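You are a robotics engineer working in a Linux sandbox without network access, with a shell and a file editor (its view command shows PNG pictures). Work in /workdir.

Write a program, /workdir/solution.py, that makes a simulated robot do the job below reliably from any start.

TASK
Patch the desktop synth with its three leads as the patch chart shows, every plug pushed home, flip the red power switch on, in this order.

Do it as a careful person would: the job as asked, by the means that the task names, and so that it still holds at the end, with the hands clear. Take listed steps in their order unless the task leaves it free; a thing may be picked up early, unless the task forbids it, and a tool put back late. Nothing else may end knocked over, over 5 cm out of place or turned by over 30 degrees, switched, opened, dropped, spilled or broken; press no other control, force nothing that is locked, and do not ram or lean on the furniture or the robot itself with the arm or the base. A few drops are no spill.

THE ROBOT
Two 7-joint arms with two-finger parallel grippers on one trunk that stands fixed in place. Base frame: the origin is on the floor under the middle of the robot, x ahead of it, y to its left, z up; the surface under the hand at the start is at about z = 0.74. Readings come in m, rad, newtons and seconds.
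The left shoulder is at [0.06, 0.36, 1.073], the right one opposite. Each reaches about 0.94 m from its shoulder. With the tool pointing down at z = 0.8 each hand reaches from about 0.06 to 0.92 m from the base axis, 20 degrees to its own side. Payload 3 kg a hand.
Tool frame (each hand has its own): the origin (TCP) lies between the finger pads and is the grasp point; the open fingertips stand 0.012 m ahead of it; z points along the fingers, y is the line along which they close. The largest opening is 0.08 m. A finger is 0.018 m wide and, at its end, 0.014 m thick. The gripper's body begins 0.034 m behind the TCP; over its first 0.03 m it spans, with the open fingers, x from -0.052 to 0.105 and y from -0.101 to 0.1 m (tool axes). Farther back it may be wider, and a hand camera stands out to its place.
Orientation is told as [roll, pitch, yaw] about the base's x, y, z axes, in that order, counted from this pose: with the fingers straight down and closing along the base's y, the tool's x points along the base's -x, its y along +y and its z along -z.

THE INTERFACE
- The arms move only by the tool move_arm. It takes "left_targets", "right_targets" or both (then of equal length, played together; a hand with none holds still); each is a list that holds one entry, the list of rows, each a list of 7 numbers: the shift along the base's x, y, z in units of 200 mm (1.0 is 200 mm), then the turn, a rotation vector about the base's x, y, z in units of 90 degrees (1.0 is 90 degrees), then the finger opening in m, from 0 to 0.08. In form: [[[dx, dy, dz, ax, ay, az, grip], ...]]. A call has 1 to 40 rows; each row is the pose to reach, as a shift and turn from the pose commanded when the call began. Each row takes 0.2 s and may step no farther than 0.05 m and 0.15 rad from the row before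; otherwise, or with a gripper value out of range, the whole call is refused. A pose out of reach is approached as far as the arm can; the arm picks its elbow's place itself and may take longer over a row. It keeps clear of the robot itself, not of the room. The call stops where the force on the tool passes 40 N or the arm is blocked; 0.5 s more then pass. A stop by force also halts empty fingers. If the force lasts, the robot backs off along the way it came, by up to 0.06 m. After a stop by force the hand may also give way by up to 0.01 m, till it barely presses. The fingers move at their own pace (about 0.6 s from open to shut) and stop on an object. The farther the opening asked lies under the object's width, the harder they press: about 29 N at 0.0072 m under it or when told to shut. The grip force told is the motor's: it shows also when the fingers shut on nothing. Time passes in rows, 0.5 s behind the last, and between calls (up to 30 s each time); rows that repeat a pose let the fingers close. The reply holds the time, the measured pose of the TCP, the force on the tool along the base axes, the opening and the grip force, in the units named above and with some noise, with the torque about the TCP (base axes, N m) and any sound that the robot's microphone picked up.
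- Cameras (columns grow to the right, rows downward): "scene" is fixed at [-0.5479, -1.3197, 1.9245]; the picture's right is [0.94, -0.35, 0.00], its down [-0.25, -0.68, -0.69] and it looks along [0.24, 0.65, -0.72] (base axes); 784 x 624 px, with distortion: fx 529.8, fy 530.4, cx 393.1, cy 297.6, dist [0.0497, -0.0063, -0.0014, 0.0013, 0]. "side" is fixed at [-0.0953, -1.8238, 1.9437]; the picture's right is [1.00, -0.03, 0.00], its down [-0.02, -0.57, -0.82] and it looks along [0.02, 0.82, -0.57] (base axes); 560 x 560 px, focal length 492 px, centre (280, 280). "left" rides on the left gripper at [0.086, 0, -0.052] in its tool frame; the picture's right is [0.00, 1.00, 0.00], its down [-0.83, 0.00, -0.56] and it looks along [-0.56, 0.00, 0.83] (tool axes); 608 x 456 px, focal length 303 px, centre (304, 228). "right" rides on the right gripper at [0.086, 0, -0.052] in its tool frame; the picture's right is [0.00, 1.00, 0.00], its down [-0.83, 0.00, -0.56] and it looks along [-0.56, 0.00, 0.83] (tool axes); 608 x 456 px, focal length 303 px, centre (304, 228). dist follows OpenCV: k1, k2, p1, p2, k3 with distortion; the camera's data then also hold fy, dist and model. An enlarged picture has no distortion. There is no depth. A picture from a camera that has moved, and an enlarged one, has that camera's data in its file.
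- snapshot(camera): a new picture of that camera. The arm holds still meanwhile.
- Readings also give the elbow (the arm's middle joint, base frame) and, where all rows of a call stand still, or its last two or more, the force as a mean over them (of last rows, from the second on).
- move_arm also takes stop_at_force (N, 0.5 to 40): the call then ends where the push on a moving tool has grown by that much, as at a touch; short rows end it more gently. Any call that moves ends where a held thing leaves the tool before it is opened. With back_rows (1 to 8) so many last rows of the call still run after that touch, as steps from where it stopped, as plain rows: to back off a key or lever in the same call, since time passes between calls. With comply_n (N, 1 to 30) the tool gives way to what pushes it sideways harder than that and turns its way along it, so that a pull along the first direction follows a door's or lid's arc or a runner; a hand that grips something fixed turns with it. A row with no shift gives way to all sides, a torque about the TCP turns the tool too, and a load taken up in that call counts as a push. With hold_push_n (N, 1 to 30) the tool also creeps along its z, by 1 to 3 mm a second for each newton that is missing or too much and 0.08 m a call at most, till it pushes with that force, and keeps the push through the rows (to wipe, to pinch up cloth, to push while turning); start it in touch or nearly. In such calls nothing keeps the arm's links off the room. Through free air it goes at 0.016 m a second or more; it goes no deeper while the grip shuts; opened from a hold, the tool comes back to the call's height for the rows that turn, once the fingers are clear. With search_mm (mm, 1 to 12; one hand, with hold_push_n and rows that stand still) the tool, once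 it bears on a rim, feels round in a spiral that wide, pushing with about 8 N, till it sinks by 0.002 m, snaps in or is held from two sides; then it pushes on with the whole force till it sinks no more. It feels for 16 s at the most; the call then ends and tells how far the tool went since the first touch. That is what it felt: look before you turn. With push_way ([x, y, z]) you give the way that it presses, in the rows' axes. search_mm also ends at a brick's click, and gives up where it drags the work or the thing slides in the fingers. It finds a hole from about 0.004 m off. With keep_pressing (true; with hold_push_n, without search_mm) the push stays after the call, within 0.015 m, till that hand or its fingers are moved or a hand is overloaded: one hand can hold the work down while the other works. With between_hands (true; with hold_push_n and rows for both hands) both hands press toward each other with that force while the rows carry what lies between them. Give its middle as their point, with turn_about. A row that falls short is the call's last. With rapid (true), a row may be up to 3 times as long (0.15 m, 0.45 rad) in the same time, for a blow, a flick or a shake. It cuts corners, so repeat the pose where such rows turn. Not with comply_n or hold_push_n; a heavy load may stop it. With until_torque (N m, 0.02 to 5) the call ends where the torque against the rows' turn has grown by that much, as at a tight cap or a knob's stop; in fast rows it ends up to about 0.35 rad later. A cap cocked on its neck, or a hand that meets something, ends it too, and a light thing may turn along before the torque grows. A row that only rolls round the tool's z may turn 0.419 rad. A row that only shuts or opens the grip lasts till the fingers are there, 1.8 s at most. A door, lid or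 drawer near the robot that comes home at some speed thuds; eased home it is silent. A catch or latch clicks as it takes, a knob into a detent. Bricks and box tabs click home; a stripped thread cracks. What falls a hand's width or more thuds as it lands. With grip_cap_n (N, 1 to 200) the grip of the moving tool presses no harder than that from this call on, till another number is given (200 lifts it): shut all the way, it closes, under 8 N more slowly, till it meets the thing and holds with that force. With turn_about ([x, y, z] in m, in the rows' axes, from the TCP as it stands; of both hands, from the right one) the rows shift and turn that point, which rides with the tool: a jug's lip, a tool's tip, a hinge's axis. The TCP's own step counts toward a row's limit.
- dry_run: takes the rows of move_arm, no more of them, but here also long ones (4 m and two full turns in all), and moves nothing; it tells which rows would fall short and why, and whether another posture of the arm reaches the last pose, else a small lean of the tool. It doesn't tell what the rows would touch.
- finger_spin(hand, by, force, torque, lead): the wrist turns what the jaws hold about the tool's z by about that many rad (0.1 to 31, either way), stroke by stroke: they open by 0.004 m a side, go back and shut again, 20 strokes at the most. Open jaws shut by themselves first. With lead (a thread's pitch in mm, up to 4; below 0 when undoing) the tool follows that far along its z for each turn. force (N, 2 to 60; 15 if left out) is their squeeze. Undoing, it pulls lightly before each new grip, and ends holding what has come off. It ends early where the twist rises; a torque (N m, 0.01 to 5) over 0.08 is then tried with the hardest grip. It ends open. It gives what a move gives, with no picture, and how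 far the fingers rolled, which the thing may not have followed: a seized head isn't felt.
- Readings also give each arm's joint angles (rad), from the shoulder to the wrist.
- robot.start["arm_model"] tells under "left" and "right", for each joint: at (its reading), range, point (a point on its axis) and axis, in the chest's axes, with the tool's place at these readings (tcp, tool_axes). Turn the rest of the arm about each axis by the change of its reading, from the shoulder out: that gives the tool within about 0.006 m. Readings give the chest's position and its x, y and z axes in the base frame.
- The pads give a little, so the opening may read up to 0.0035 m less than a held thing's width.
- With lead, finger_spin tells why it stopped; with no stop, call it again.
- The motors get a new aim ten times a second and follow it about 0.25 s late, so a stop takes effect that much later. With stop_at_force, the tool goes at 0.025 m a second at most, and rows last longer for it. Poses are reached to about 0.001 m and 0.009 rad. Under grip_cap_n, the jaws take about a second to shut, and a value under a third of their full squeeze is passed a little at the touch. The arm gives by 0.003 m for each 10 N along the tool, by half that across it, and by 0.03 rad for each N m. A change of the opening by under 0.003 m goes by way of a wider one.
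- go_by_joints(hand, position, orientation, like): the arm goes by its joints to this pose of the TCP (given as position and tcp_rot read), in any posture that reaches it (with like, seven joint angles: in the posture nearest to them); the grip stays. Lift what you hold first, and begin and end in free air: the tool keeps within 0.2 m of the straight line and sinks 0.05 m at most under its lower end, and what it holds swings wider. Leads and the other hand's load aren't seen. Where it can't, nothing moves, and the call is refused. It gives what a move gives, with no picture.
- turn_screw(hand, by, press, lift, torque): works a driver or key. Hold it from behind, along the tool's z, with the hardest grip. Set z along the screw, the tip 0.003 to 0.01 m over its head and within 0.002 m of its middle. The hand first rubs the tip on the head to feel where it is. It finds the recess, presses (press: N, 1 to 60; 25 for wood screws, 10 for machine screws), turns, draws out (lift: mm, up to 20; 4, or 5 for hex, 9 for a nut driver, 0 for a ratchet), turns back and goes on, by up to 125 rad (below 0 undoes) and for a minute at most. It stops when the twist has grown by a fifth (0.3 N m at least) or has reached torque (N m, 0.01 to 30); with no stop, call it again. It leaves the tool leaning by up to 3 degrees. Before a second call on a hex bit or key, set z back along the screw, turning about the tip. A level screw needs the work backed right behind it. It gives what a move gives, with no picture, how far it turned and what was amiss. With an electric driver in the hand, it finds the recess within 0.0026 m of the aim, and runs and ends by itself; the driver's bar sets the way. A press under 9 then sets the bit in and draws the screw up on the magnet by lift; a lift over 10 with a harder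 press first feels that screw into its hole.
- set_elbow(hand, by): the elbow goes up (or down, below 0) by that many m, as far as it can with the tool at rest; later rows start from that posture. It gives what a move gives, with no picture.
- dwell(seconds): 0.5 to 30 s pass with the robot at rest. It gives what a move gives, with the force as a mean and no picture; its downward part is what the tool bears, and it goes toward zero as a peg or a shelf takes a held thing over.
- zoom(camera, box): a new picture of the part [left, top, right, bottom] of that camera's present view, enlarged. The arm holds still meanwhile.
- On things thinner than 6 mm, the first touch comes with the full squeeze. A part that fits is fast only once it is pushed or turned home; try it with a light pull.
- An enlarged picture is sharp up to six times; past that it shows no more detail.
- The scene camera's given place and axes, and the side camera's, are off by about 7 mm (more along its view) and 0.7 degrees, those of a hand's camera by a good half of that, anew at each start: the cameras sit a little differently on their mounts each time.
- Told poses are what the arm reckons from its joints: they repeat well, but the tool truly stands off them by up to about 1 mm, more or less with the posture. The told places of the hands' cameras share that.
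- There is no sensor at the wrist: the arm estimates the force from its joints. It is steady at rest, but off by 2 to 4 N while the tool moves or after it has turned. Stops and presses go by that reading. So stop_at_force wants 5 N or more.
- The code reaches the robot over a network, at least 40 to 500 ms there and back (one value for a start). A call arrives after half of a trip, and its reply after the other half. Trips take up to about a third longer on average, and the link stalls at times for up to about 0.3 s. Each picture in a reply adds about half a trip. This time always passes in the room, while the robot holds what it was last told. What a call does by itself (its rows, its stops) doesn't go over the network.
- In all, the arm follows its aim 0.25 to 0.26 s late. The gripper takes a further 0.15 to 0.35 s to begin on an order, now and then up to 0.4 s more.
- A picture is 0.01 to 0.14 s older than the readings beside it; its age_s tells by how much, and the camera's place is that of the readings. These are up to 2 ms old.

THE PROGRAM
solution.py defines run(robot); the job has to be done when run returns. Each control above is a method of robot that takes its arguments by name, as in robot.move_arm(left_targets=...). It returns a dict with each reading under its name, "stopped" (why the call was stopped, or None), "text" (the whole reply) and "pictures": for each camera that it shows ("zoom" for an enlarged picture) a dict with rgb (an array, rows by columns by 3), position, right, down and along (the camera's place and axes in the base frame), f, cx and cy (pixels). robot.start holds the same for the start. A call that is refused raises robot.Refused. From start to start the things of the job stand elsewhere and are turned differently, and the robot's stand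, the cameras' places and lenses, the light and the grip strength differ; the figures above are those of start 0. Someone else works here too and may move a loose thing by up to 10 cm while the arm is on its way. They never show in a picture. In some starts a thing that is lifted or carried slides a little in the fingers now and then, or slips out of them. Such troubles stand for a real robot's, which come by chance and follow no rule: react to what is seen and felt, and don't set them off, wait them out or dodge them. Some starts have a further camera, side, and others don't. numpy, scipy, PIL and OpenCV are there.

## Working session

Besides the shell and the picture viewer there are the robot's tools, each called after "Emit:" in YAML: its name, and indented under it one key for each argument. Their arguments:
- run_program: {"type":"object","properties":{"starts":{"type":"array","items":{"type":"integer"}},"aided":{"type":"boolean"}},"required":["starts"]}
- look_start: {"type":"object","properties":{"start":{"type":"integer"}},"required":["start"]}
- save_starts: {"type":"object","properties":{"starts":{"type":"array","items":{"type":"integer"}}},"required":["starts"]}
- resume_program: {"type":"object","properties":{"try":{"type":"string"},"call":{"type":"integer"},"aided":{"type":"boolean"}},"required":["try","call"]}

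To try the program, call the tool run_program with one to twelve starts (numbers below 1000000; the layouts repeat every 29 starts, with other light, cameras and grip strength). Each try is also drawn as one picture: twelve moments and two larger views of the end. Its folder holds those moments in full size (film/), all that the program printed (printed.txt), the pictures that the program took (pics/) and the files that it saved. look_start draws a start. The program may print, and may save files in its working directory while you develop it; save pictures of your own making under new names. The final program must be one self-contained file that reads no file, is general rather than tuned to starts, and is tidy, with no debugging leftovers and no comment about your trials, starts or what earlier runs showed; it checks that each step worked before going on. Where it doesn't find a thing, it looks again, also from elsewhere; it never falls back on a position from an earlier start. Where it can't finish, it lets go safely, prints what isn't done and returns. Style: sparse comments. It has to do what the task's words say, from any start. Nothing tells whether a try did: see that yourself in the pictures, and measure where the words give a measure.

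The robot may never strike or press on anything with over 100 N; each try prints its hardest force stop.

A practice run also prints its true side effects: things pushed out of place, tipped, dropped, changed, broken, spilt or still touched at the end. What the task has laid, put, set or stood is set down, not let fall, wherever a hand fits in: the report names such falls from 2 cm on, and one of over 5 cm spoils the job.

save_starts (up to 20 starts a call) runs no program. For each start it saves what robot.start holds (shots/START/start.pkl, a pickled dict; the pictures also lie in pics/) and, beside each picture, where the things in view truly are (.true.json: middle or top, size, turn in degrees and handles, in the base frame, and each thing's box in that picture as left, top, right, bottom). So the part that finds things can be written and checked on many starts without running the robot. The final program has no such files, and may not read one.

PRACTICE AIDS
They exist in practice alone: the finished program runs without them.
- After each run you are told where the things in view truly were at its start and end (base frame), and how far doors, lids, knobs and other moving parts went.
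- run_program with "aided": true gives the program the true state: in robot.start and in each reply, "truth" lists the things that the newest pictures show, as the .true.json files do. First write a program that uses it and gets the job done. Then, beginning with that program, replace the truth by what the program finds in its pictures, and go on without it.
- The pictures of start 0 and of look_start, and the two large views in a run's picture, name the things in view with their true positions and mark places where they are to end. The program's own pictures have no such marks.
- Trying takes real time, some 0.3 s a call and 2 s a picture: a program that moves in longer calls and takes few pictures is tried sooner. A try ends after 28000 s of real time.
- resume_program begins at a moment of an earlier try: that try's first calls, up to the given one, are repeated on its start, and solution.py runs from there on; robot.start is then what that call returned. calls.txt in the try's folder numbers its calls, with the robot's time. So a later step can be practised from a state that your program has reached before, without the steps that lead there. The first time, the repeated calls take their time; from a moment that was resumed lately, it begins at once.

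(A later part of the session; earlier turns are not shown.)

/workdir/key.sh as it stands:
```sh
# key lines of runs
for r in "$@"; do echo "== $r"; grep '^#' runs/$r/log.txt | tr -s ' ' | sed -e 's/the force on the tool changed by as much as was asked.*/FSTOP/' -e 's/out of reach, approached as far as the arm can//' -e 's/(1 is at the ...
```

Emit:
run_program:
  starts: [542,531,525,571,522,523,524,526,527,528,529,530]

```text
start 542: the program ran to its end; ended at 802 s after 336 calls; force stops 0; side effects: none; picture: runs/034_start542/film.png
truly, at the start (base frame, m): yellow synth lead middle [0.747, -0.309, 0.743]; yellow synth plug middle [0.865, -0.297, 0.747], turned -95.0 degrees; yellow synth plug middle [0.862, -0.339, 0.747], turned -95.0 degrees; green synth lead middle [0.661, -0.157, 0.743]; green synth plug middle [0.576, -0.074, 0.747], turned 35.0 degrees; green synth plug middle [0.611, -0.05, 0.747], turned 35.0 degrees; purple synth lead middle [0.564, 0.169, 0.743]; purple synth plug middle [0.683, 0.175, 0.747], turned -97.0 degrees; purple synth plug middle [0.677, 0.133, 0.747], turned -97.0 degrees; red power switch middle [0.728, -0.186, 0.857], turned to -14.0 degrees (shut -14.0, open 14.0); desktop synth tune knob middle [0.763, 0.031, 0.86], turned to -20.0 degrees (shut -140.0, open 140.0); desktop synth speed knob middle [0.76, -0.024, 0.86], turned to 40.0 degrees (shut -140.0, open 140.0); thumb nut middle [0.656, -0.537, 0.892], turned -90.0 degrees; desktop synth volume knob middle [0.758, -0.079, 0.86], turned to -60.0 degrees (shut -140.0, open 140.0); desktop synth cutoff knob middle [0.755, -0.131, 0.861], turned to 75.0 degrees (shut -140.0, open 140.0)
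truly, at the end (base frame, m): yellow synth lead middle [0.585, -0.054, 0.776]; yellow synth plug middle [0.679, -0.133, 0.814], turned -93.0 degrees; yellow synth plug middle [0.688, 0.019, 0.774], turned -92.0 degrees; green synth lead middle [0.575, -0.121, 0.77]; green synth plug middle [0.684, -0.04, 0.774], turned -93.0 degrees; green synth plug middle [0.679, -0.168, 0.814], turned -93.0 degrees; purple synth lead middle [0.582, -0.126, 0.774]; purple synth plug middle [0.676, -0.199, 0.774], turned -93.0 degrees; purple synth plug middle [0.683, -0.071, 0.814], turned -92.0 degrees; red power switch middle [0.729, -0.186, 0.856], turned to 13.9 degrees (shut -14.0, open 14.0); desktop synth cutoff knob middle [0.755, -0.131, 0.86], turned to 75.0 degrees (shut -140.0, open 140.0); desktop synth volume knob middle [0.757, -0.079, 0.86], turned to -60.0 degrees (shut -140.0, open 140.0); thumb nut middle [0.656, -0.537, 0.892], turned -90.0 degrees; desktop synth tune knob middle [0.763, 0.031, 0.86], turned to -20.0 degrees (shut -140.0, open 140.0); desktop synth speed knob middle [0.76, -0.024, 0.86], turned to 40.0 degrees (shut -140.0, open 140.0); desktop synth middle [0.751, -0.079, 0.797], turned -93.0 degrees
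truly, parts that move: red power switch turns from -14 (shut) to 14 (open) degrees: -14 at the start, -14 to 14 on the way, 13.9 at the end; desktop synth tune knob turns from -140 (shut) to 140 (open) degrees: -20 at the start, -20 to -20 on the way, -20 at the end; desktop synth speed knob turns from -140 (shut) to 140 (open) degrees: 40 at the start, 40 to 40 on the way, 40 at the end; desktop synth volume knob turns from -140 (shut) to 140 (open) degrees: -60 at the start, -60 to -60 on the way, -60 at the end; desktop synth cutoff knob turns from -140 (shut) to 140 (open) degrees: 75 at the start, 75 to 75 on the way, 75 at the end

start 531: the program ran to its end; ended at 898 s after 344 calls; force stops 0; side effects: none; picture: runs/034_start531/film.png
truly, at the start (base frame, m): yellow synth lead middle [0.654, -0.315, 0.743]; yellow synth plug middle [0.742, -0.272, 0.747], turned -49.0 degrees; yellow synth plug middle [0.77, -0.303, 0.747], turned -49.0 degrees; green synth lead middle [0.66, -0.159, 0.743]; green synth plug middle [0.588, -0.064, 0.747], turned 27.0 degrees; green synth plug middle [0.625, -0.045, 0.747], turned 27.0 degrees; purple synth lead middle [0.617, 0.219, 0.743]; purple synth plug middle [0.73, 0.255, 0.747], turned -83.0 degrees; purple synth plug middle [0.735, 0.213, 0.747], turned -83.0 degrees; red power switch middle [0.724, -0.122, 0.857], turned to -14.0 degrees (shut -14.0, open 14.0); thumb nut middle [0.606, -0.487, 0.892], turned -90.0 degrees; desktop synth tune knob middle [0.784, 0.089, 0.86], turned to -20.0 degrees (shut -140.0, open 140.0); desktop synth speed knob middle [0.775, 0.035, 0.86], turned to 40.0 degrees (shut -140.0, open 140.0); desktop synth volume knob middle [0.766, -0.02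, 0.86], turned to -60.0 degrees (shut -140.0, open 140.0); valve guard middle [0.606, -0.555, 0.859], turned -90.0 degrees; valve middle [0.606, -0.529, 0.828], turned -90.0 degrees
truly, at the end (base frame, m): yellow synth lead middle [0.6, 0.025, 0.797]; yellow synth plug middle [0.684, -0.066, 0.814], turned -99.0 degrees; yellow synth plug middle [0.708, 0.085, 0.774], turned -98.0 degrees; green synth lead middle [0.579, -0.023, 0.774]; green synth plug middle [0.698, 0.026, 0.774], turned -99.0 degrees; green synth plug middle [0.679, -0.1, 0.814], turned -99.0 degrees; purple synth lead middle [0.586, -0.046, 0.774]; purple synth plug middle [0.674, -0.131, 0.774], turned -100.0 degrees; purple synth plug middle [0.694, -0.004, 0.814], turned -98.0 degrees; red power switch middle [0.727, -0.123, 0.856], turned to 14.0 degrees (shut -14.0, open 14.0); thumb nut middle [0.606, -0.487, 0.892], turned -90.0 degrees; desktop synth cutoff knob middle [0.759, -0.071, 0.86], turned to 75.0 degrees (shut -140.0, open 140.0); desktop synth tune knob middle [0.784, 0.089, 0.86], turned to -20.0 degrees (shut -140.0, open 140.0); scrap tray middle [0.62, -0.381, 0.754], turned -92.0 degrees; desktop synth speed knob middle [0.775, 0.034, 0.86], turned to 40.0 degrees (shut -140.0, open 140.0); desktop synth volume knob middle [0.767, -0.02, 0.86], turned to -60.0 degrees (shut -140.0, open 140.0)
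truly, parts that move: red power switch turns from -14 (shut) to 14 (open) degrees: -14 at the start, -14 to 14 on the way, 14 at the end; desktop synth tune knob turns from -140 (shut) to 140 (open) degrees: -20 at the start, -20 to -20 on the way, -20 at the end; desktop synth speed knob turns from -140 (shut) to 140 (open) degrees: 40 at the start, 40 to 40 on the way, 40 at the end; desktop synth volume knob turns from -140 (shut) to 140 (open) degrees: -60 at the start, -60 to -60 on the way, -60 at the end; desktop synth cutoff knob turns from -140 (shut) to 140 (open) degrees: 75 at the start, 75 to 75 on the way, 75 at the end

start 525: the program ran to its end; ended at 848 s after 377 calls; force stops 0; side effects: none; picture: runs/034_start525/film.png
truly, at the start (base frame, m): yellow synth lead middle [0.614, -0.259, 0.743]; yellow synth plug middle [0.712, -0.202, 0.747], turned -60.0 degrees; yellow synth plug middle [0.733, -0.238, 0.747], turned -60.0 degrees; green synth lead middle [0.608, -0.085, 0.743]; green synth plug middle [0.533, 0.007, 0.747], turned 29.0 degrees; green synth plug middle [0.569, 0.028, 0.747], turned 29.0 degrees; purple synth lead middle [0.791, 0.228, 0.743]; purple synth plug middle [0.883, 0.304, 0.747], turned -60.0 degrees; purple synth plug middle [0.904, 0.268, 0.747], turned -60.0 degrees; red power switch middle [0.762, -0.07, 0.856], turned to -14.0 degrees (shut -14.0, open 14.0); desktop synth tune knob middle [0.802, 0.146, 0.861], turned to -20.0 degrees (shut -140.0, open 140.0); desktop synth speed knob middle [0.798, 0.091, 0.86], turned to 40.0 degrees (shut -140.0, open 140.0); thumb nut middle [0.656, -0.437, 0.892], turned -90.0 degrees; desktop synth volume knob middle [0.794, 0.036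, 0.86], turned to -60.0 degrees (shut -140.0, open 140.0); desktop synth cutoff knob middle [0.791, -0.016, 0.86], turned to 75.0 degrees (shut -140.0, open 140.0)
truly, at the end (base frame, m): yellow synth lead middle [0.628, 0.069, 0.781]; yellow synth plug middle [0.719, -0.013, 0.814], turned -96.0 degrees; yellow synth plug middle [0.735, 0.138, 0.774], turned -95.0 degrees; green synth lead middle [0.612, 0.024, 0.777]; green synth plug middle [0.729, 0.079, 0.774], turned -95.0 degrees; green synth plug middle [0.716, -0.048, 0.814], turned -96.0 degrees; purple synth lead middle [0.618, -0.005, 0.774]; purple synth plug middle [0.712, -0.079, 0.774], turned -96.0 degrees; purple synth plug middle [0.726, 0.049, 0.814], turned -95.0 degrees; red power switch middle [0.765, -0.068, 0.856], turned to 14.0 degrees (shut -14.0, open 14.0); thumb nut middle [0.656, -0.437, 0.892], turned -90.0 degrees; desktop synth tune knob middle [0.81, 0.146, 0.86], turned to -20.0 degrees (shut -140.0, open 140.0); valve guard middle [0.656, -0.505, 0.859], turned -90.0 degrees; desktop synth speed knob middle [0.805, 0.092, 0.86], turned to 40.0 degrees (shut -140.0, open 140.0); valve middle [0.656, -0.479, 0.828], turned -90.0 degrees; scrap tray middle [0.67, -0.325, 0.754], turned -88.0 degrees
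truly, parts that move: red power switch turns from -14 (shut) to 14 (open) degrees: -14 at the start, -14 to 14 on the way, 14 at the end; desktop synth tune knob turns from -140 (shut) to 140 (open) degrees: -20 at the start, -20 to -20 on the way, -20 at the end; desktop synth speed knob turns from -140 (shut) to 140 (open) degrees: 40 at the start, 40 to 40 on the way, 40 at the end; desktop synth volume knob turns from -140 (shut) to 140 (open) degrees: -60 at the start, -60 to -60 on the way, -60 at the end; desktop synth cutoff knob turns from -140 (shut) to 140 (open) degrees: 75 at the start, 75 to 75 on the way, 75 at the end

start 571: the program ran to its end; ended at 894 s after 390 calls; force stops 0; side effects: none; picture: runs/034_start571/film.png
truly, at the start (base frame, m): yellow synth lead middle [0.747, -0.309, 0.743]; yellow synth plug middle [0.865, -0.297, 0.747], turned -95.0 degrees; yellow synth plug middle [0.862, -0.339, 0.747], turned -95.0 degrees; green synth lead middle [0.661, -0.157, 0.743]; green synth plug middle [0.576, -0.074, 0.747], turned 35.0 degrees; green synth plug middle [0.611, -0.05, 0.747], turned 35.0 degrees; purple synth lead middle [0.564, 0.169, 0.743]; purple synth plug middle [0.683, 0.175, 0.747], turned -97.0 degrees; purple synth plug middle [0.677, 0.133, 0.747], turned -97.0 degrees; red power switch middle [0.728, -0.186, 0.857], turned to -14.0 degrees (shut -14.0, open 14.0); desktop synth tune knob middle [0.763, 0.031, 0.86], turned to -20.0 degrees (shut -140.0, open 140.0); desktop synth speed knob middle [0.76, -0.024, 0.86], turned to 40.0 degrees (shut -140.0, open 140.0); desktop synth volume knob middle [0.758, -0.079, 0.86], turned to -60.0 degrees (shut -140.0, open 140.0); thumb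 nut middle [0.656, -0.537, 0.892], turned -90.0 degrees; desktop synth cutoff knob middle [0.755, -0.131, 0.861], turned to 75.0 degrees (shut -140.0, open 140.0); desktop synth middle [0.751, -0.079, 0.797], turned -93.0 degrees
truly, at the end (base frame, m): yellow synth lead middle [0.592, -0.055, 0.774]; yellow synth plug middle [0.682, -0.132, 0.814], turned -94.0 degrees; yellow synth plug middle [0.691, 0.02, 0.774], turned -93.0 degrees; green synth lead middle [0.579, -0.121, 0.769]; green synth plug middle [0.688, -0.039, 0.774], turned -94.0 degrees; green synth plug middle [0.68, -0.167, 0.814], turned -93.0 degrees; purple synth lead middle [0.586, -0.123, 0.772]; purple synth plug middle [0.677, -0.198, 0.774], turned -94.0 degrees; purple synth plug middle [0.686, -0.07, 0.814], turned -93.0 degrees; red power switch middle [0.73, -0.185, 0.856], turned to 14.0 degrees (shut -14.0, open 14.0); desktop synth cutoff knob middle [0.757, -0.131, 0.86], turned to 75.0 degrees (shut -140.0, open 140.0); desktop synth volume knob middle [0.76, -0.079, 0.86], turned to -60.0 degrees (shut -140.0, open 140.0); thumb nut middle [0.656, -0.537, 0.892], turned -90.0 degrees; desktop synth tune knob middle [0.766, 0.031, 0.86], turned to -20.0 degrees (shut -140.0, open 140.0); desktop synth speed knob middle [0.763, -0.024, 0.86], turned to 40.0 degrees (shut -140.0, open 140.0); desktop synth middle [0.754, -0.078, 0.797], turned -93.0 degrees
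truly, parts that move: red power switch turns from -14 (shut) to 14 (open) degrees: -14 at the start, -14 to 14 on the way, 14 at the end; desktop synth tune knob turns from -140 (shut) to 140 (open) degrees: -20 at the start, -20 to -20 on the way, -20 at the end; desktop synth speed knob turns from -140 (shut) to 140 (open) degrees: 40 at the start, 40 to 40 on the way, 40 at the end; desktop synth volume knob turns from -140 (shut) to 140 (open) degrees: -60 at the start, -60 to -60 on the way, -60 at the end; desktop synth cutoff knob turns from -140 (shut) to 140 (open) degrees: 75 at the start, 75 to 75 on the way, 75 at the end

start 522: the program ran to its end; ended at 656 s after 312 calls; force stops 0; side effects: none; picture: runs/034_start522/film.png
truly, at the start (base frame, m): yellow synth lead middle [0.572, -0.215, 0.743]; yellow synth plug middle [0.688, -0.187, 0.747], turned -87.0 degrees; yellow synth plug middle [0.69, -0.229, 0.747], turned -87.0 degrees; green synth lead middle [0.546, -0.068, 0.743]; green synth plug middle [0.557, 0.05, 0.747], turned -16.0 degrees; green synth plug middle [0.598, 0.039, 0.747], turned -16.0 degrees; purple synth lead middle [0.606, 0.281, 0.743]; purple synth plug middle [0.721, 0.312, 0.747], turned -85.0 degrees; purple synth plug middle [0.725, 0.27, 0.747], turned -85.0 degrees; red power switch middle [0.72, -0.063, 0.856], turned to -14.0 degrees (shut -14.0, open 14.0); thumb nut middle [0.656, -0.437, 0.892], turned -90.0 degrees; desktop synth cutoff knob middle [0.746, -0.008, 0.86], turned to 75.0 degrees (shut -140.0, open 140.0); desktop synth volume knob middle [0.747, 0.044, 0.86], turned to -60.0 degrees (shut -140.0, open 140.0); desktop synth tune knob middle [0.749, 0.154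, 0.86], turned to -20.0 degrees (shut -140.0, open 140.0); desktop synth speed knob middle [0.748, 0.099, 0.86], turned to 40.0 degrees (shut -140.0, open 140.0); scrap tray middle [0.67, -0.325, 0.754], turned -88.0 degrees
truly, at the end (base frame, m): yellow synth lead middle [0.576, 0.061, 0.776]; yellow synth plug middle [0.672, -0.012, 0.814], turned -91.0 degrees; yellow synth plug middle [0.675, 0.14, 0.774], turned -90.0 degrees; green synth lead middle [0.561, 0.019, 0.775]; green synth plug middle [0.672, 0.08, 0.774], turned -91.0 degrees; green synth plug middle [0.671, -0.047, 0.814], turned -91.0 degrees; purple synth lead middle [0.571, -0.009, 0.773]; purple synth plug middle [0.67, -0.078, 0.774], turned -92.0 degrees; purple synth plug middle [0.672, 0.05, 0.814], turned -90.0 degrees; red power switch middle [0.721, -0.063, 0.856], turned to 13.7 degrees (shut -14.0, open 14.0); thumb nut middle [0.656, -0.437, 0.892], turned -90.0 degrees; desktop synth tune knob middle [0.749, 0.154, 0.86], turned to -20.0 degrees (shut -140.0, open 140.0); desktop synth speed knob middle [0.748, 0.099, 0.86], turned to 40.0 degrees (shut -140.0, open 140.0); desktop synth volume knob middle [0.747, 0.044, 0.86], turned to -60.0 degrees (shut -140.0, open 140.0); valve guard middle [0.656, -0.505, 0.859], turned -90.0 degrees; valve middle [0.656, -0.479, 0.828], turned -90.0 degrees
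truly, parts that move: red power switch turns from -14 (shut) to 14 (open) degrees: -14 at the start, -14 to 14 on the way, 13.7 at the end; desktop synth cutoff knob turns from -140 (shut) to 140 (open) degrees: 75 at the start, 75 to 75 on the way, 75 at the end; desktop synth volume knob turns from -140 (shut) to 140 (open) degrees: -60 at the start, -60 to -60 on the way, -60 at the end; desktop synth tune knob turns from -140 (shut) to 140 (open) degrees: -20 at the start, -20 to -20 on the way, -20 at the end; desktop synth speed knob turns from -140 (shut) to 140 (open) degrees: 40 at the start, 40 to 40 on the way, 40 at the end

start 523: the program ran to its end; ended at 735 s after 359 calls; force stops 0; side effects: none; picture: runs/034_start523/film.png
truly, at the start (base frame, m): yellow synth lead middle [0.549, -0.27, 0.743]; yellow synth plug middle [0.627, -0.18, 0.747], turned -51.0 degrees; yellow synth plug middle [0.653, -0.213, 0.747], turned -51.0 degrees; green synth lead middle [0.581, -0.162, 0.743]; green synth plug middle [0.591, -0.053, 0.747], turned 0.0 degrees; green synth plug middle [0.633, -0.054, 0.747], turned 0.0 degrees; purple synth lead middle [0.519, 0.261, 0.743]; purple synth plug middle [0.626, 0.208, 0.747], turned -127.0 degrees; purple synth plug middle [0.601, 0.174, 0.747], turned -126.0 degrees; red power switch middle [0.785, -0.147, 0.856], turned to -14.0 degrees (shut -14.0, open 14.0); desktop synth tune knob middle [0.807, 0.071, 0.86], turned to -20.0 degrees (shut -140.0, open 140.0); thumb nut middle [0.606, -0.487, 0.892], turned -90.0 degrees; desktop synth speed knob middle [0.808, 0.016, 0.86], turned to 40.0 degrees (shut -140.0, open 140.0); desktop synth volume knob middle [0.808, -0.039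, 0.86], turned to -60.0 degrees (shut -140.0, open 140.0); valve guard middle [0.606, -0.555, 0.859], turned -90.0 degrees; desktop synth cutoff knob middle [0.809, -0.091, 0.86], turned to 75.0 degrees (shut -140.0, open 140.0)
truly, at the end (base frame, m): yellow synth lead middle [0.637, -0.027, 0.78]; yellow synth plug middle [0.735, -0.098, 0.814], turned -89.0 degrees; yellow synth plug middle [0.733, 0.055, 0.774], turned -88.0 degrees; green synth lead middle [0.627, -0.061, 0.77]; green synth plug middle [0.734, -0.005, 0.774], turned -89.0 degrees; green synth plug middle [0.736, -0.133, 0.814], turned -89.0 degrees; purple synth lead middle [0.637, -0.095, 0.776]; purple synth plug middle [0.736, -0.164, 0.774], turned -90.0 degrees; purple synth plug middle [0.734, -0.035, 0.814], turned -88.0 degrees; red power switch middle [0.787, -0.147, 0.856], turned to 14.0 degrees (shut -14.0, open 14.0); thumb nut middle [0.606, -0.487, 0.892], turned -90.0 degrees; desktop synth cutoff knob middle [0.809, -0.091, 0.86], turned to 75.0 degrees (shut -140.0, open 140.0); desktop synth tune knob middle [0.807, 0.071, 0.86], turned to -20.0 degrees (shut -140.0, open 140.0); scrap tray middle [0.62, -0.377, 0.754], turned -87.0 degrees; desktop synth volume knob middle [0.808, -0.039, 0.86], turned to -60.0 degrees (shut -140.0, open 140.0); valve guard middle [0.606, -0.555, 0.859], turned -90.0 degrees
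truly, parts that move: red power switch turns from -14 (shut) to 14 (open) degrees: -14 at the start, -14 to 14 on the way, 14 at the end; desktop synth tune knob turns from -140 (shut) to 140 (open) degrees: -20 at the start, -20 to -20 on the way, -20 at the end; desktop synth speed knob turns from -140 (shut) to 140 (open) degrees: 40 at the start, 40 to 40 on the way, 40 at the end; desktop synth volume knob turns from -140 (shut) to 140 (open) degrees: -60 at the start, -60 to -60 on the way, -60 at the end; desktop synth cutoff knob turns from -140 (shut) to 140 (open) degrees: 75 at the start, 75 to 75 on the way, 75 at the end

start 524: the program ran to its end; ended at 1619 s after 766 calls; force stops 1, the hardest at 40 N; side effects: none; picture: runs/034_start524/film.png
truly, at the start (base frame, m): yellow synth lead middle [0.562, -0.313, 0.743]; yellow synth plug middle [0.668, -0.259, 0.747], turned -73.0 degrees; yellow synth plug middle [0.68, -0.299, 0.747], turned -73.0 degrees; green synth lead middle [0.524, -0.218, 0.743]; green synth plug middle [0.526, -0.099, 0.747], turned -11.0 degrees; green synth plug middle [0.567, -0.107, 0.747], turned -11.0 degrees; purple synth lead middle [0.64, 0.256, 0.743]; purple synth plug middle [0.744, 0.197, 0.747], turned -130.0 degrees; purple synth plug middle [0.717, 0.165, 0.747], turned -130.0 degrees; red power switch middle [0.779, -0.183, 0.856], turned to -14.0 degrees (shut -14.0, open 14.0); thumb nut middle [0.656, -0.537, 0.892], turned -90.0 degrees; valve guard middle [0.656, -0.605, 0.859], turned -90.0 degrees; valve middle [0.656, -0.579, 0.828], turned -90.0 degrees; thumb nut middle [0.656, -0.673, 0.892], turned -90.0 degrees
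truly, at the end (base frame, m): yellow synth lead middle [0.587, 0.037, 0.75]; yellow synth plug middle [0.592, 0.187, 0.747], turned -15.0 degrees; yellow synth plug middle [0.733, 0.013, 0.774], turned -84.0 degrees; green synth lead middle [0.614, -0.057, 0.752]; green synth plug middle [0.74, -0.046, 0.774], turned -84.0 degrees; green synth plug middle [0.716, -0.102, 0.747], turned -98.0 degrees; purple synth lead middle [0.618, -0.206, 0.744]; purple synth plug middle [0.72, -0.129, 0.747], turned -63.0 degrees; purple synth plug middle [0.734, -0.212, 0.763], turned -75.0 degrees; red power switch middle [0.804, -0.184, 0.856], turned to -14.0 degrees (shut -14.0, open 14.0); desktop synth cutoff knob middle [0.822, -0.125, 0.86], turned to 75.0 degrees (shut -140.0, open 140.0); thumb nut middle [0.656, -0.537, 0.892], turned -90.0 degrees; desktop synth volume knob middle [0.817, -0.074, 0.86], turned to -60.0 degrees (shut -140.0, open 140.0); desktop synth tune knob middle [0.805, 0.036, 0.86], turned to -20.0 degrees (shut -140.0, open 140.0); desktop synth speed knob middle [0.811, -0.019, 0.86], turned to 40.0 degrees (shut -140.0, open 140.0); scrap tray middle [0.67, -0.425, 0.754], turned -88.0 degrees
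truly, parts that move: red power switch turns from -14 (shut) to 14 (open) degrees: -14 at the start, -14 to -14 on the way, -14 at the end; desktop synth cutoff knob turns from -140 (shut) to 140 (open) degrees: 75 at the start, 75 to 75 on the way, 75 at the end; desktop synth volume knob turns from -140 (shut) to 140 (open) degrees: -60 at the start, -60 to -60 on the way, -60 at the end; desktop synth tune knob turns from -140 (shut) to 140 (open) degrees: -20 at the start, -20 to -20 on the way, -20 at the end; desktop synth speed knob turns from -140 (shut) to 140 (open) degrees: 40 at the start, 40 to 40 on the way, 40 at the end
Not done: the purple plug in FILTER OUT, the green plug in FILTER CUTOFF, the purple plug in AMP IN, the yellow plug in FILTER IN, the power switch

start 526: the program ran to its end; ended at 850 s after 346 calls; force stops 0; side effects: none; picture: runs/034_start526/film.png
truly, at the start (base frame, m): yellow synth lead middle [0.672, -0.184, 0.743]; yellow synth plug middle [0.789, -0.163, 0.747], turned -90.0 degrees; yellow synth plug middle [0.789, -0.205, 0.747], turned -90.0 degrees; green synth lead middle [0.642, -0.074, 0.743]; green synth plug middle [0.591, 0.033, 0.747], turned 16.0 degrees; green synth plug middle [0.631, 0.044, 0.747], turned 16.0 degrees; purple synth lead middle [0.619, 0.297, 0.743]; purple synth plug middle [0.733, 0.264, 0.747], turned -116.0 degrees; purple synth plug middle [0.714, 0.226, 0.747], turned -116.0 degrees; red power switch middle [0.74, -0.083, 0.856], turned to -14.0 degrees (shut -14.0, open 14.0); thumb nut middle [0.656, -0.437, 0.892], turned -90.0 degrees; valve guard middle [0.656, -0.505, 0.859], turned -90.0 degrees; valve middle [0.656, -0.479, 0.828], turned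 -90.0 degrees; thumb nut middle [0.656, -0.573, 0.892], turned -90.0 degrees; desktop synth tune knob middle [0.775, 0.134, 0.86], turned to -20.0 degrees (shut -140.0, open 140.0); milky valve middle [0.656, -0.531, 0.828], turned -90.0 degrees
truly, at the end (base frame, m): yellow synth lead middle [0.601, 0.045, 0.775]; yellow synth plug middle [0.694, -0.031, 0.814], turned -93.0 degrees; yellow synth plug middle [0.701, 0.122, 0.774], turned -92.0 degrees; green synth lead middle [0.584, 0.004, 0.775]; green synth plug middle [0.698, 0.062, 0.774], turned -92.0 degrees; green synth plug middle [0.692, -0.066, 0.814], turned -92.0 degrees; purple synth lead middle [0.594, -0.024, 0.773]; purple synth plug middle [0.691, -0.096, 0.774], turned -93.0 degrees; purple synth plug middle [0.695, 0.032, 0.814], turned -92.0 degrees; red power switch middle [0.742, -0.083, 0.856], turned to 14.0 degrees (shut -14.0, open 14.0); thumb nut middle [0.656, -0.437, 0.892], turned -90.0 degrees; desktop synth tune knob middle [0.775, 0.134, 0.86], turned to -20.0 degrees (shut -140.0, open 140.0); desktop synth speed knob middle [0.773, 0.079, 0.86], turned to 40.0 degrees (shut -140.0, open 140.0); valve guard middle [0.656, -0.505, 0.859], turned -90.0 degrees; valve middle [0.656, -0.479, 0.828], turned -90.0 degrees; desktop synth cutoff knob middle [0.768, -0.028, 0.86], turned to 75.0 degrees (shut -140.0, open 140.0)
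truly, parts that move: red power switch turns from -14 (shut) to 14 (open) degrees: -14 at the start, -14 to 14 on the way, 14 at the end; desktop synth tune knob turns from -140 (shut) to 140 (open) degrees: -20 at the start, -20 to -20 on the way, -20 at the end; desktop synth speed knob turns from -140 (shut) to 140 (open) degrees: 40 at the start, 40 to 40 on the way, 40 at the end; desktop synth cutoff knob turns from -140 (shut) to 140 (open) degrees: 75 at the start, 75 to 75 on the way, 75 at the end; desktop synth volume knob turns from -140 (shut) to 140 (open) degrees: -60 at the start, -60 to -60 on the way, -60 at the end

start 527: the program ran to its end; ended at 768 s after 309 calls; force stops 0; side effects: none; picture: runs/034_start527/film.png
truly, at the start (base frame, m): yellow synth lead middle [0.603, -0.209, 0.746]; yellow synth plug middle [0.721, -0.228, 0.747], turned -110.0 degrees; yellow synth plug middle [0.706, -0.268, 0.747], turned -109.0 degrees; green synth lead middle [0.534, -0.169, 0.743]; green synth plug middle [0.472, -0.068, 0.747], turned 21.0 degrees; green synth plug middle [0.511, -0.052, 0.747], turned 22.0 degrees; purple synth lead middle [0.517, 0.232, 0.743]; purple synth plug middle [0.636, 0.233, 0.747], turned -100.0 degrees; purple synth plug middle [0.629, 0.192, 0.747], turned -100.0 degrees; red power switch middle [0.743, -0.123, 0.856], turned to -14.0 degrees (shut -14.0, open 14.0); thumb nut middle [0.606, -0.487, 0.892], turned -90.0 degrees; valve guard middle [0.606, -0.555, 0.859], turned -90.0 degrees; valve middle [0.606, -0.529, 0.828], turned -90.0 degrees; scrap tray middle [0.62, -0.375, 0.754], turned -88.0 degrees; desktop synth tune knob middle [0.8, 0.089, 0.86], turned to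 -20.0 degrees (shut -140.0, open 140.0); desktop synth speed knob middle [0.791, 0.034, 0.86], turned to 40.0 degrees (shut -140.0, open 140.0)
truly, at the end (base frame, m): yellow synth lead middle [0.614, 0.02, 0.776]; yellow synth plug middle [0.701, -0.066, 0.814], turned -99.0 degrees; yellow synth plug middle [0.723, 0.085, 0.774], turned -98.0 degrees; green synth lead middle [0.596, -0.02, 0.774]; green synth plug middle [0.715, 0.025, 0.774], turned -98.0 degrees; green synth plug middle [0.695, -0.101, 0.814], turned -99.0 degrees; purple synth lead middle [0.602, -0.049, 0.773]; purple synth plug middle [0.691, -0.131, 0.774], turned -99.0 degrees; purple synth plug middle [0.709, -0.004, 0.814], turned -98.0 degrees; red power switch middle [0.744, -0.123, 0.856], turned to 13.8 degrees (shut -14.0, open 14.0); thumb nut middle [0.606, -0.487, 0.892], turned -90.0 degrees; desktop synth cutoff knob middle [0.775, -0.072, 0.86], turned to 75.0 degrees (shut -140.0, open 140.0); desktop synth tune knob middle [0.8, 0.089, 0.86], turned to -20.0 degrees (shut -140.0, open 140.0); scrap tray middle [0.62, -0.375, 0.754], turned -88.0 degrees; valve guard middle [0.606, -0.555, 0.859], turned -90.0 degrees; desktop synth speed knob middle [0.791, 0.034, 0.86], turned to 40.0 degrees (shut -140.0, open 140.0)
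truly, parts that move: red power switch turns from -14 (shut) to 14 (open) degrees: -14 at the start, -14 to 13.8 on the way, 13.8 at the end; desktop synth tune knob turns from -140 (shut) to 140 (open) degrees: -20 at the start, -20 to -20 on the way, -20 at the end; desktop synth speed knob turns from -140 (shut) to 140 (open) degrees: 40 at the start, 40 to 40 on the way, 40 at the end; desktop synth cutoff knob turns from -140 (shut) to 140 (open) degrees: 75 at the start, 75 to 75 on the way, 75 at the end; desktop synth volume knob turns from -140 (shut) to 140 (open) degrees: -60 at the start, -60 to -60 on the way, -60 at the end

start 528: the program ran to its end; ended at 788 s after 315 calls; force stops 0; side effects: none; picture: runs/034_start528/film.png
truly, at the start (base frame, m): yellow synth lead middle [0.6, -0.224, 0.743]; yellow synth plug middle [0.719, -0.229, 0.747], turned -102.0 degrees; yellow synth plug middle [0.71, -0.27, 0.747], turned -102.0 degrees; green synth lead middle [0.614, -0.098, 0.743]; green synth plug middle [0.585, 0.017, 0.747], turned 4.0 degrees; green synth plug middle [0.627, 0.02, 0.747], turned 4.0 degrees; purple synth lead middle [0.678, 0.248, 0.743]; purple synth plug middle [0.796, 0.262, 0.747], turned -94.0 degrees; purple synth plug middle [0.793, 0.22, 0.747], turned -94.0 degrees; red power switch middle [0.732, -0.111, 0.856], turned to -14.0 degrees (shut -14.0, open 14.0); desktop synth tune knob middle [0.814, 0.092, 0.86], turned to -20.0 degrees (shut -140.0, open 140.0); desktop synth speed knob middle [0.8, 0.039, 0.86], turned to 40.0 degrees (shut -140.0, open 140.0); desktop synth volume knob middle [0.785, -0.014, 0.86], turned to -60.0 degrees (shut -140.0, open 140.0); thumb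 nut middle [0.656, -0.487, 0.892], turned -90.0 degrees
truly, at the end (base frame, m): yellow synth lead middle [0.624, 0.044, 0.775]; yellow synth plug middle [0.698, -0.05, 0.814], turned -106.0 degrees; yellow synth plug middle [0.739, 0.097, 0.774], turned -105.0 degrees; green synth lead middle [0.599, 0.008, 0.775]; green synth plug middle [0.723, 0.039, 0.774], turned -105.0 degrees; green synth plug middle [0.689, -0.084, 0.814], turned -105.0 degrees; purple synth lead middle [0.603, -0.02, 0.773]; purple synth plug middle [0.679, -0.113, 0.774], turned -106.0 degrees; purple synth plug middle [0.715, 0.01, 0.814], turned -105.0 degrees; red power switch middle [0.733, -0.112, 0.856], turned to 13.9 degrees (shut -14.0, open 14.0); thumb nut middle [0.656, -0.487, 0.892], turned -90.0 degrees; desktop synth cutoff knob middle [0.771, -0.064, 0.86], turned to 75.0 degrees (shut -140.0, open 140.0); desktop synth tune knob middle [0.815, 0.092, 0.86], turned to -20.0 degrees (shut -140.0, open 140.0); desktop synth speed knob middle [0.8, 0.039, 0.86], turned to 40.0 degrees (shut -140.0, open 140.0); desktop synth volume knob middle [0.785, -0.014, 0.86], turned to -60.0 degrees (shut -140.0, open 140.0); scrap tray middle [0.67, -0.375, 0.754], turned -88.0 degrees
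truly, parts that move: red power switch turns from -14 (shut) to 14 (open) degrees: -14 at the start, -14 to 14 on the way, 13.9 at the end; desktop synth tune knob turns from -140 (shut) to 140 (open) degrees: -20 at the start, -20 to -20 on the way, -20 at the end; desktop synth speed knob turns from -140 (shut) to 140 (open) degrees: 40 at the start, 40 to 40 on the way, 40 at the end; desktop synth volume knob turns from -140 (shut) to 140 (open) degrees: -60 at the start, -60 to -60 on the way, -60 at the end; desktop synth cutoff knob turns from -140 (shut) to 140 (open) degrees: 75 at the start, 75 to 75 on the way, 75 at the end

start 529: the program ran to its end; ended at 907 s after 396 calls; force stops 0; side effects: none; picture: runs/034_start529/film.png
truly, at the start (base frame, m): yellow synth lead middle [0.712, -0.129, 0.743]; yellow synth plug middle [0.83, -0.144, 0.747], turned -107.0 degrees; yellow synth plug middle [0.818, -0.184, 0.747], turned -107.0 degrees; green synth lead middle [0.645, 0.025, 0.743]; green synth plug middle [0.574, 0.12, 0.747], turned 26.0 degrees; green synth plug middle [0.612, 0.139, 0.747], turned 26.0 degrees; purple synth lead middle [0.544, 0.357, 0.743]; purple synth plug middle [0.656, 0.319, 0.747], turned -119.0 degrees; purple synth plug middle [0.636, 0.282, 0.747], turned -119.0 degrees; red power switch middle [0.798, -0.045, 0.856], turned to -14.0 degrees (shut -14.0, open 14.0); thumb nut middle [0.656, -0.387, 0.892], turned -90.0 degrees; valve guard middle [0.656, -0.455, 0.859], turned -90.0 degrees; valve middle [0.656, -0.429, 0.828], turned -90.0 degrees; scrap tray middle [0.67, -0.275, 0.754], turned -88.0 degrees; thumb nut middle [0.656, -0.523, 0.892], turned -90.0 degrees; desktop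 synth cutoff knob middle [0.814, 0.014, 0.86], turned to 75.0 degrees (shut -140.0, open 140.0)
truly, at the end (base frame, m): yellow synth lead middle [0.654, 0.03, 0.796]; yellow synth plug middle [0.717, 0.148, 0.774], turned 99.0 degrees; yellow synth plug middle [0.741, -0.003, 0.814], turned -81.0 degrees; green synth lead middle [0.628, 0.01, 0.771]; green synth plug middle [0.727, 0.089, 0.774], turned -81.0 degrees; green synth plug middle [0.745, -0.038, 0.814], turned -81.0 degrees; purple synth lead middle [0.644, -0.015, 0.77]; purple synth plug middle [0.752, -0.068, 0.774], turned -82.0 degrees; purple synth plug middle [0.731, 0.059, 0.814], turned -81.0 degrees; red power switch middle [0.799, -0.045, 0.856], turned to 14.0 degrees (shut -14.0, open 14.0); thumb nut middle [0.656, -0.387, 0.892], turned -90.0 degrees; valve guard middle [0.656, -0.455, 0.859], turned -90.0 degrees; desktop synth tune knob middle [0.789, 0.174, 0.86], turned to -20.0 degrees (shut -140.0, open 140.0); valve middle [0.656, -0.429, 0.828], turned -90.0 degrees; desktop synth speed knob middle [0.797, 0.12, 0.86], turned to 40.0 degrees (shut -140.0, open 140.0); thumb nut middle [0.656, -0.523, 0.892], turned -90.0 degrees
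truly, parts that move: red power switch turns from -14 (shut) to 14 (open) degrees: -14 at the start, -14 to 14 on the way, 14 at the end; desktop synth cutoff knob turns from -140 (shut) to 140 (open) degrees: 75 at the start, 75 to 75 on the way, 75 at the end; desktop synth tune knob turns from -140 (shut) to 140 (open) degrees: -20 at the start, -20 to -20 on the way, -20 at the end; desktop synth speed knob turns from -140 (shut) to 140 (open) degrees: 40 at the start, 40 to 40 on the way, 40 at the end; desktop synth volume knob turns from -140 (shut) to 140 (open) degrees: -60 at the start, -60 to -60 on the way, -60 at the end

start 530: the program ran to its end; ended at 785 s after 317 calls; force stops 0; side effects: none; picture: runs/034_start530/film.png
truly, at the start (base frame, m): yellow synth lead middle [0.69, -0.257, 0.743]; yellow synth plug middle [0.785, -0.205, 0.747], turned -55.0 degrees; yellow synth plug middle [0.809, -0.239, 0.747], turned -55.0 degrees; green synth lead middle [0.557, -0.063, 0.743]; green synth plug middle [0.557, 0.056, 0.747], turned -10.0 degrees; green synth plug middle [0.598, 0.049, 0.747], turned -10.0 degrees; purple synth lead middle [0.656, 0.243, 0.743]; purple synth plug middle [0.775, 0.253, 0.747], turned -96.0 degrees; purple synth plug middle [0.771, 0.211, 0.747], turned -96.0 degrees; red power switch middle [0.765, -0.096, 0.856], turned to -14.0 degrees (shut -14.0, open 14.0); thumb nut middle [0.656, -0.437, 0.892], turned -90.0 degrees; valve guard middle [0.656, -0.505, 0.859], turned -90.0 degrees; desktop synth tune knob middle [0.774, 0.123, 0.86], turned to -20.0 degrees (shut -140.0, open 140.0); valve middle [0.656, -0.479, 0.828], turned -90.0 degrees
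truly, at the end (base frame, m): yellow synth lead middle [0.611, 0.014, 0.788]; yellow synth plug middle [0.712, -0.05, 0.814], turned -86.0 degrees; yellow synth plug middle [0.701, 0.103, 0.774], turned -85.0 degrees; green synth lead middle [0.6, -0.028, 0.775]; green synth plug middle [0.706, 0.043, 0.774], turned -86.0 degrees; green synth plug middle [0.715, -0.085, 0.814], turned -86.0 degrees; purple synth lead middle [0.612, -0.055, 0.773]; purple synth plug middle [0.717, -0.115, 0.774], turned -87.0 degrees; purple synth plug middle [0.707, 0.013, 0.814], turned -85.0 degrees; red power switch middle [0.766, -0.096, 0.856], turned to 13.9 degrees (shut -14.0, open 14.0); thumb nut middle [0.656, -0.437, 0.892], turned -90.0 degrees; desktop synth tune knob middle [0.774, 0.123, 0.86], turned to -20.0 degrees (shut -140.0, open 140.0); valve guard middle [0.656, -0.505, 0.859], turned -90.0 degrees; desktop synth speed knob middle [0.778, 0.068, 0.86], turned to 40.0 degrees (shut -140.0, open 140.0); valve middle [0.656, -0.479, 0.828], turned -90.0 degrees; scrap tray middle [0.67, -0.325, 0.754], turned -88.0 degrees
truly, parts that move: red power switch turns from -14 (shut) to 14 (open) degrees: -14 at the start, -14 to 14 on the way, 13.9 at the end; desktop synth tune knob turns from -140 (shut) to 140 (open) degrees: -20 at the start, -20 to -20 on the way, -20 at the end; desktop synth speed knob turns from -140 (shut) to 140 (open) degrees: 40 at the start, 40 to 40 on the way, 40 at the end; desktop synth cutoff knob turns from -140 (shut) to 140 (open) degrees: 75 at the start, 75 to 75 on the way, 75 at the end; desktop synth volume knob turns from -140 (shut) to 140 (open) degrees: -60 at the start, -60 to -60 on the way, -60 at the end
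```

```bash
cd /workdir; sh key.sh 034_start524 | head -70
```

```text
== 034_start524
24 t37 inspect green -> green ['P[-214, -35, 7]79/0', 'P[-173, -43, 7]79/0'] cable20
49 push<insert !! ["stopped in row 7 (right hand): FSTOP
52 push<insert !! ["stopped in row 2 (right hand): FSTOP
65 t120 inspect yellow -> yellow ['P[-78, -189, 8]17/0', 'P[-66, -229, 8]17/0'] cable19
101 t221 inspect purple -> purple ['P[-28, 244, 6]-40/0', 'P[-1, 277, 6]-40/0'] cable18
101 t221 best_grasp -> None
101 t221 best_grasp -> G(left P[-28, 244, 6]-40/0 skew0 lean6 op28 c0.2)
101 t221 open_place FILTER OUT -> 0.5301 [-265, -63, 14]-20
101 t221 best_grasp -> G(left P[-1, 277, 6]-40/0 skew0 lean6 op28 c0.2)
101 t221 open_place FILTER OUT -> 0.3336 [-169, 303, 13]-20
113 put_down<fetch !! ["stopped in row 8 (left hand): FSTOP
121 t270 inspect purple -> purple ['P[-151, 309, 6]-2/0', 'P[-158, 293, 6]-24/0'] cable19
121 t270 best_grasp -> G(right P[-158, 293, 6]-24/0 skew30 lean30 op42 c2.8)
148 push<insert !! ["stopped in row 4 (right hand): FSTOP
151 push<insert !! ["stopped in row 4 (right hand): FSTOP
222 out  -0.0013 -0.0014 0.0277 -0.0016 -0.0017 0.0280 -0.0007 -0.0013 0.0287 -0.0015 -0.0017 0.0290 -0.0014 -0.0005 0.0289 -0.0013 -0.0014 0.0291
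230 t523 resting_place purple -> [-120, -244, 16]-28
339 out  -0.0011 -0.0012 0.0288 -0.0015 -0.0021 0.0293 -0.0013 -0.0014 0.0289 -0.0018 -0.0019 0.0293 -0.0009 -0.0016 0.0288 -0.0012 -0.0017 0.0290 -0.
347 t764 resting_place purple -> [-120, -244, 16]-28
454 out  -0.0017 -0.0013 0.0291 -0.0015 -0.0016 0.0294 -0.0009 -0.0012 0.0290 -0.0011 -0.0014 0.0293 -0.0016 -0.0015 0.0291 -0.0012 -0.0020 0.0294 -0.
462 t998 resting_place purple -> [-120, -244, 16]-28
569 out  -0.0013 -0.0014 0.0294 -0.0017 -0.0016 0.0299 -0.0016 -0.0015 0.0295 -0.0012 -0.0015 0.0298 -0.0009 -0.0011 0.0292 -0.0013 -0.0020 0.0296 -0.
577 t1235 resting_place purple -> [-120, -244, 16]-28
659 out  -0.0012 -0.0016 0.0292 -0.0016 -0.0016 0.0295 -0.0019 -0.0019 0.0292 -0.0015 -0.0018 0.0295 -0.0013 -0.0016 0.0291 -0.0014 -0.0015 0.0294 -0.
669 push<press_home !! ['stopped in row 3 (right hand): the force on the tool passed its limit at 40 N (the readings are from after the stop); the com
684 out  -0.0014 -0.0011 0.0304 -0.0016 -0.0015 0.0286
694 t1472 resting_place purple -> [-120, -244, 16]-28
751 out  -0.0012 -0.0013 0.0292 -0.0017 -0.0021 0.0288 -0.0008 -0.0014 0.0304 -0.0016 -0.0019 0.0288 -0.0017 -0.0014 0.0294 -0.0018 -0.0019 0.0297
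```

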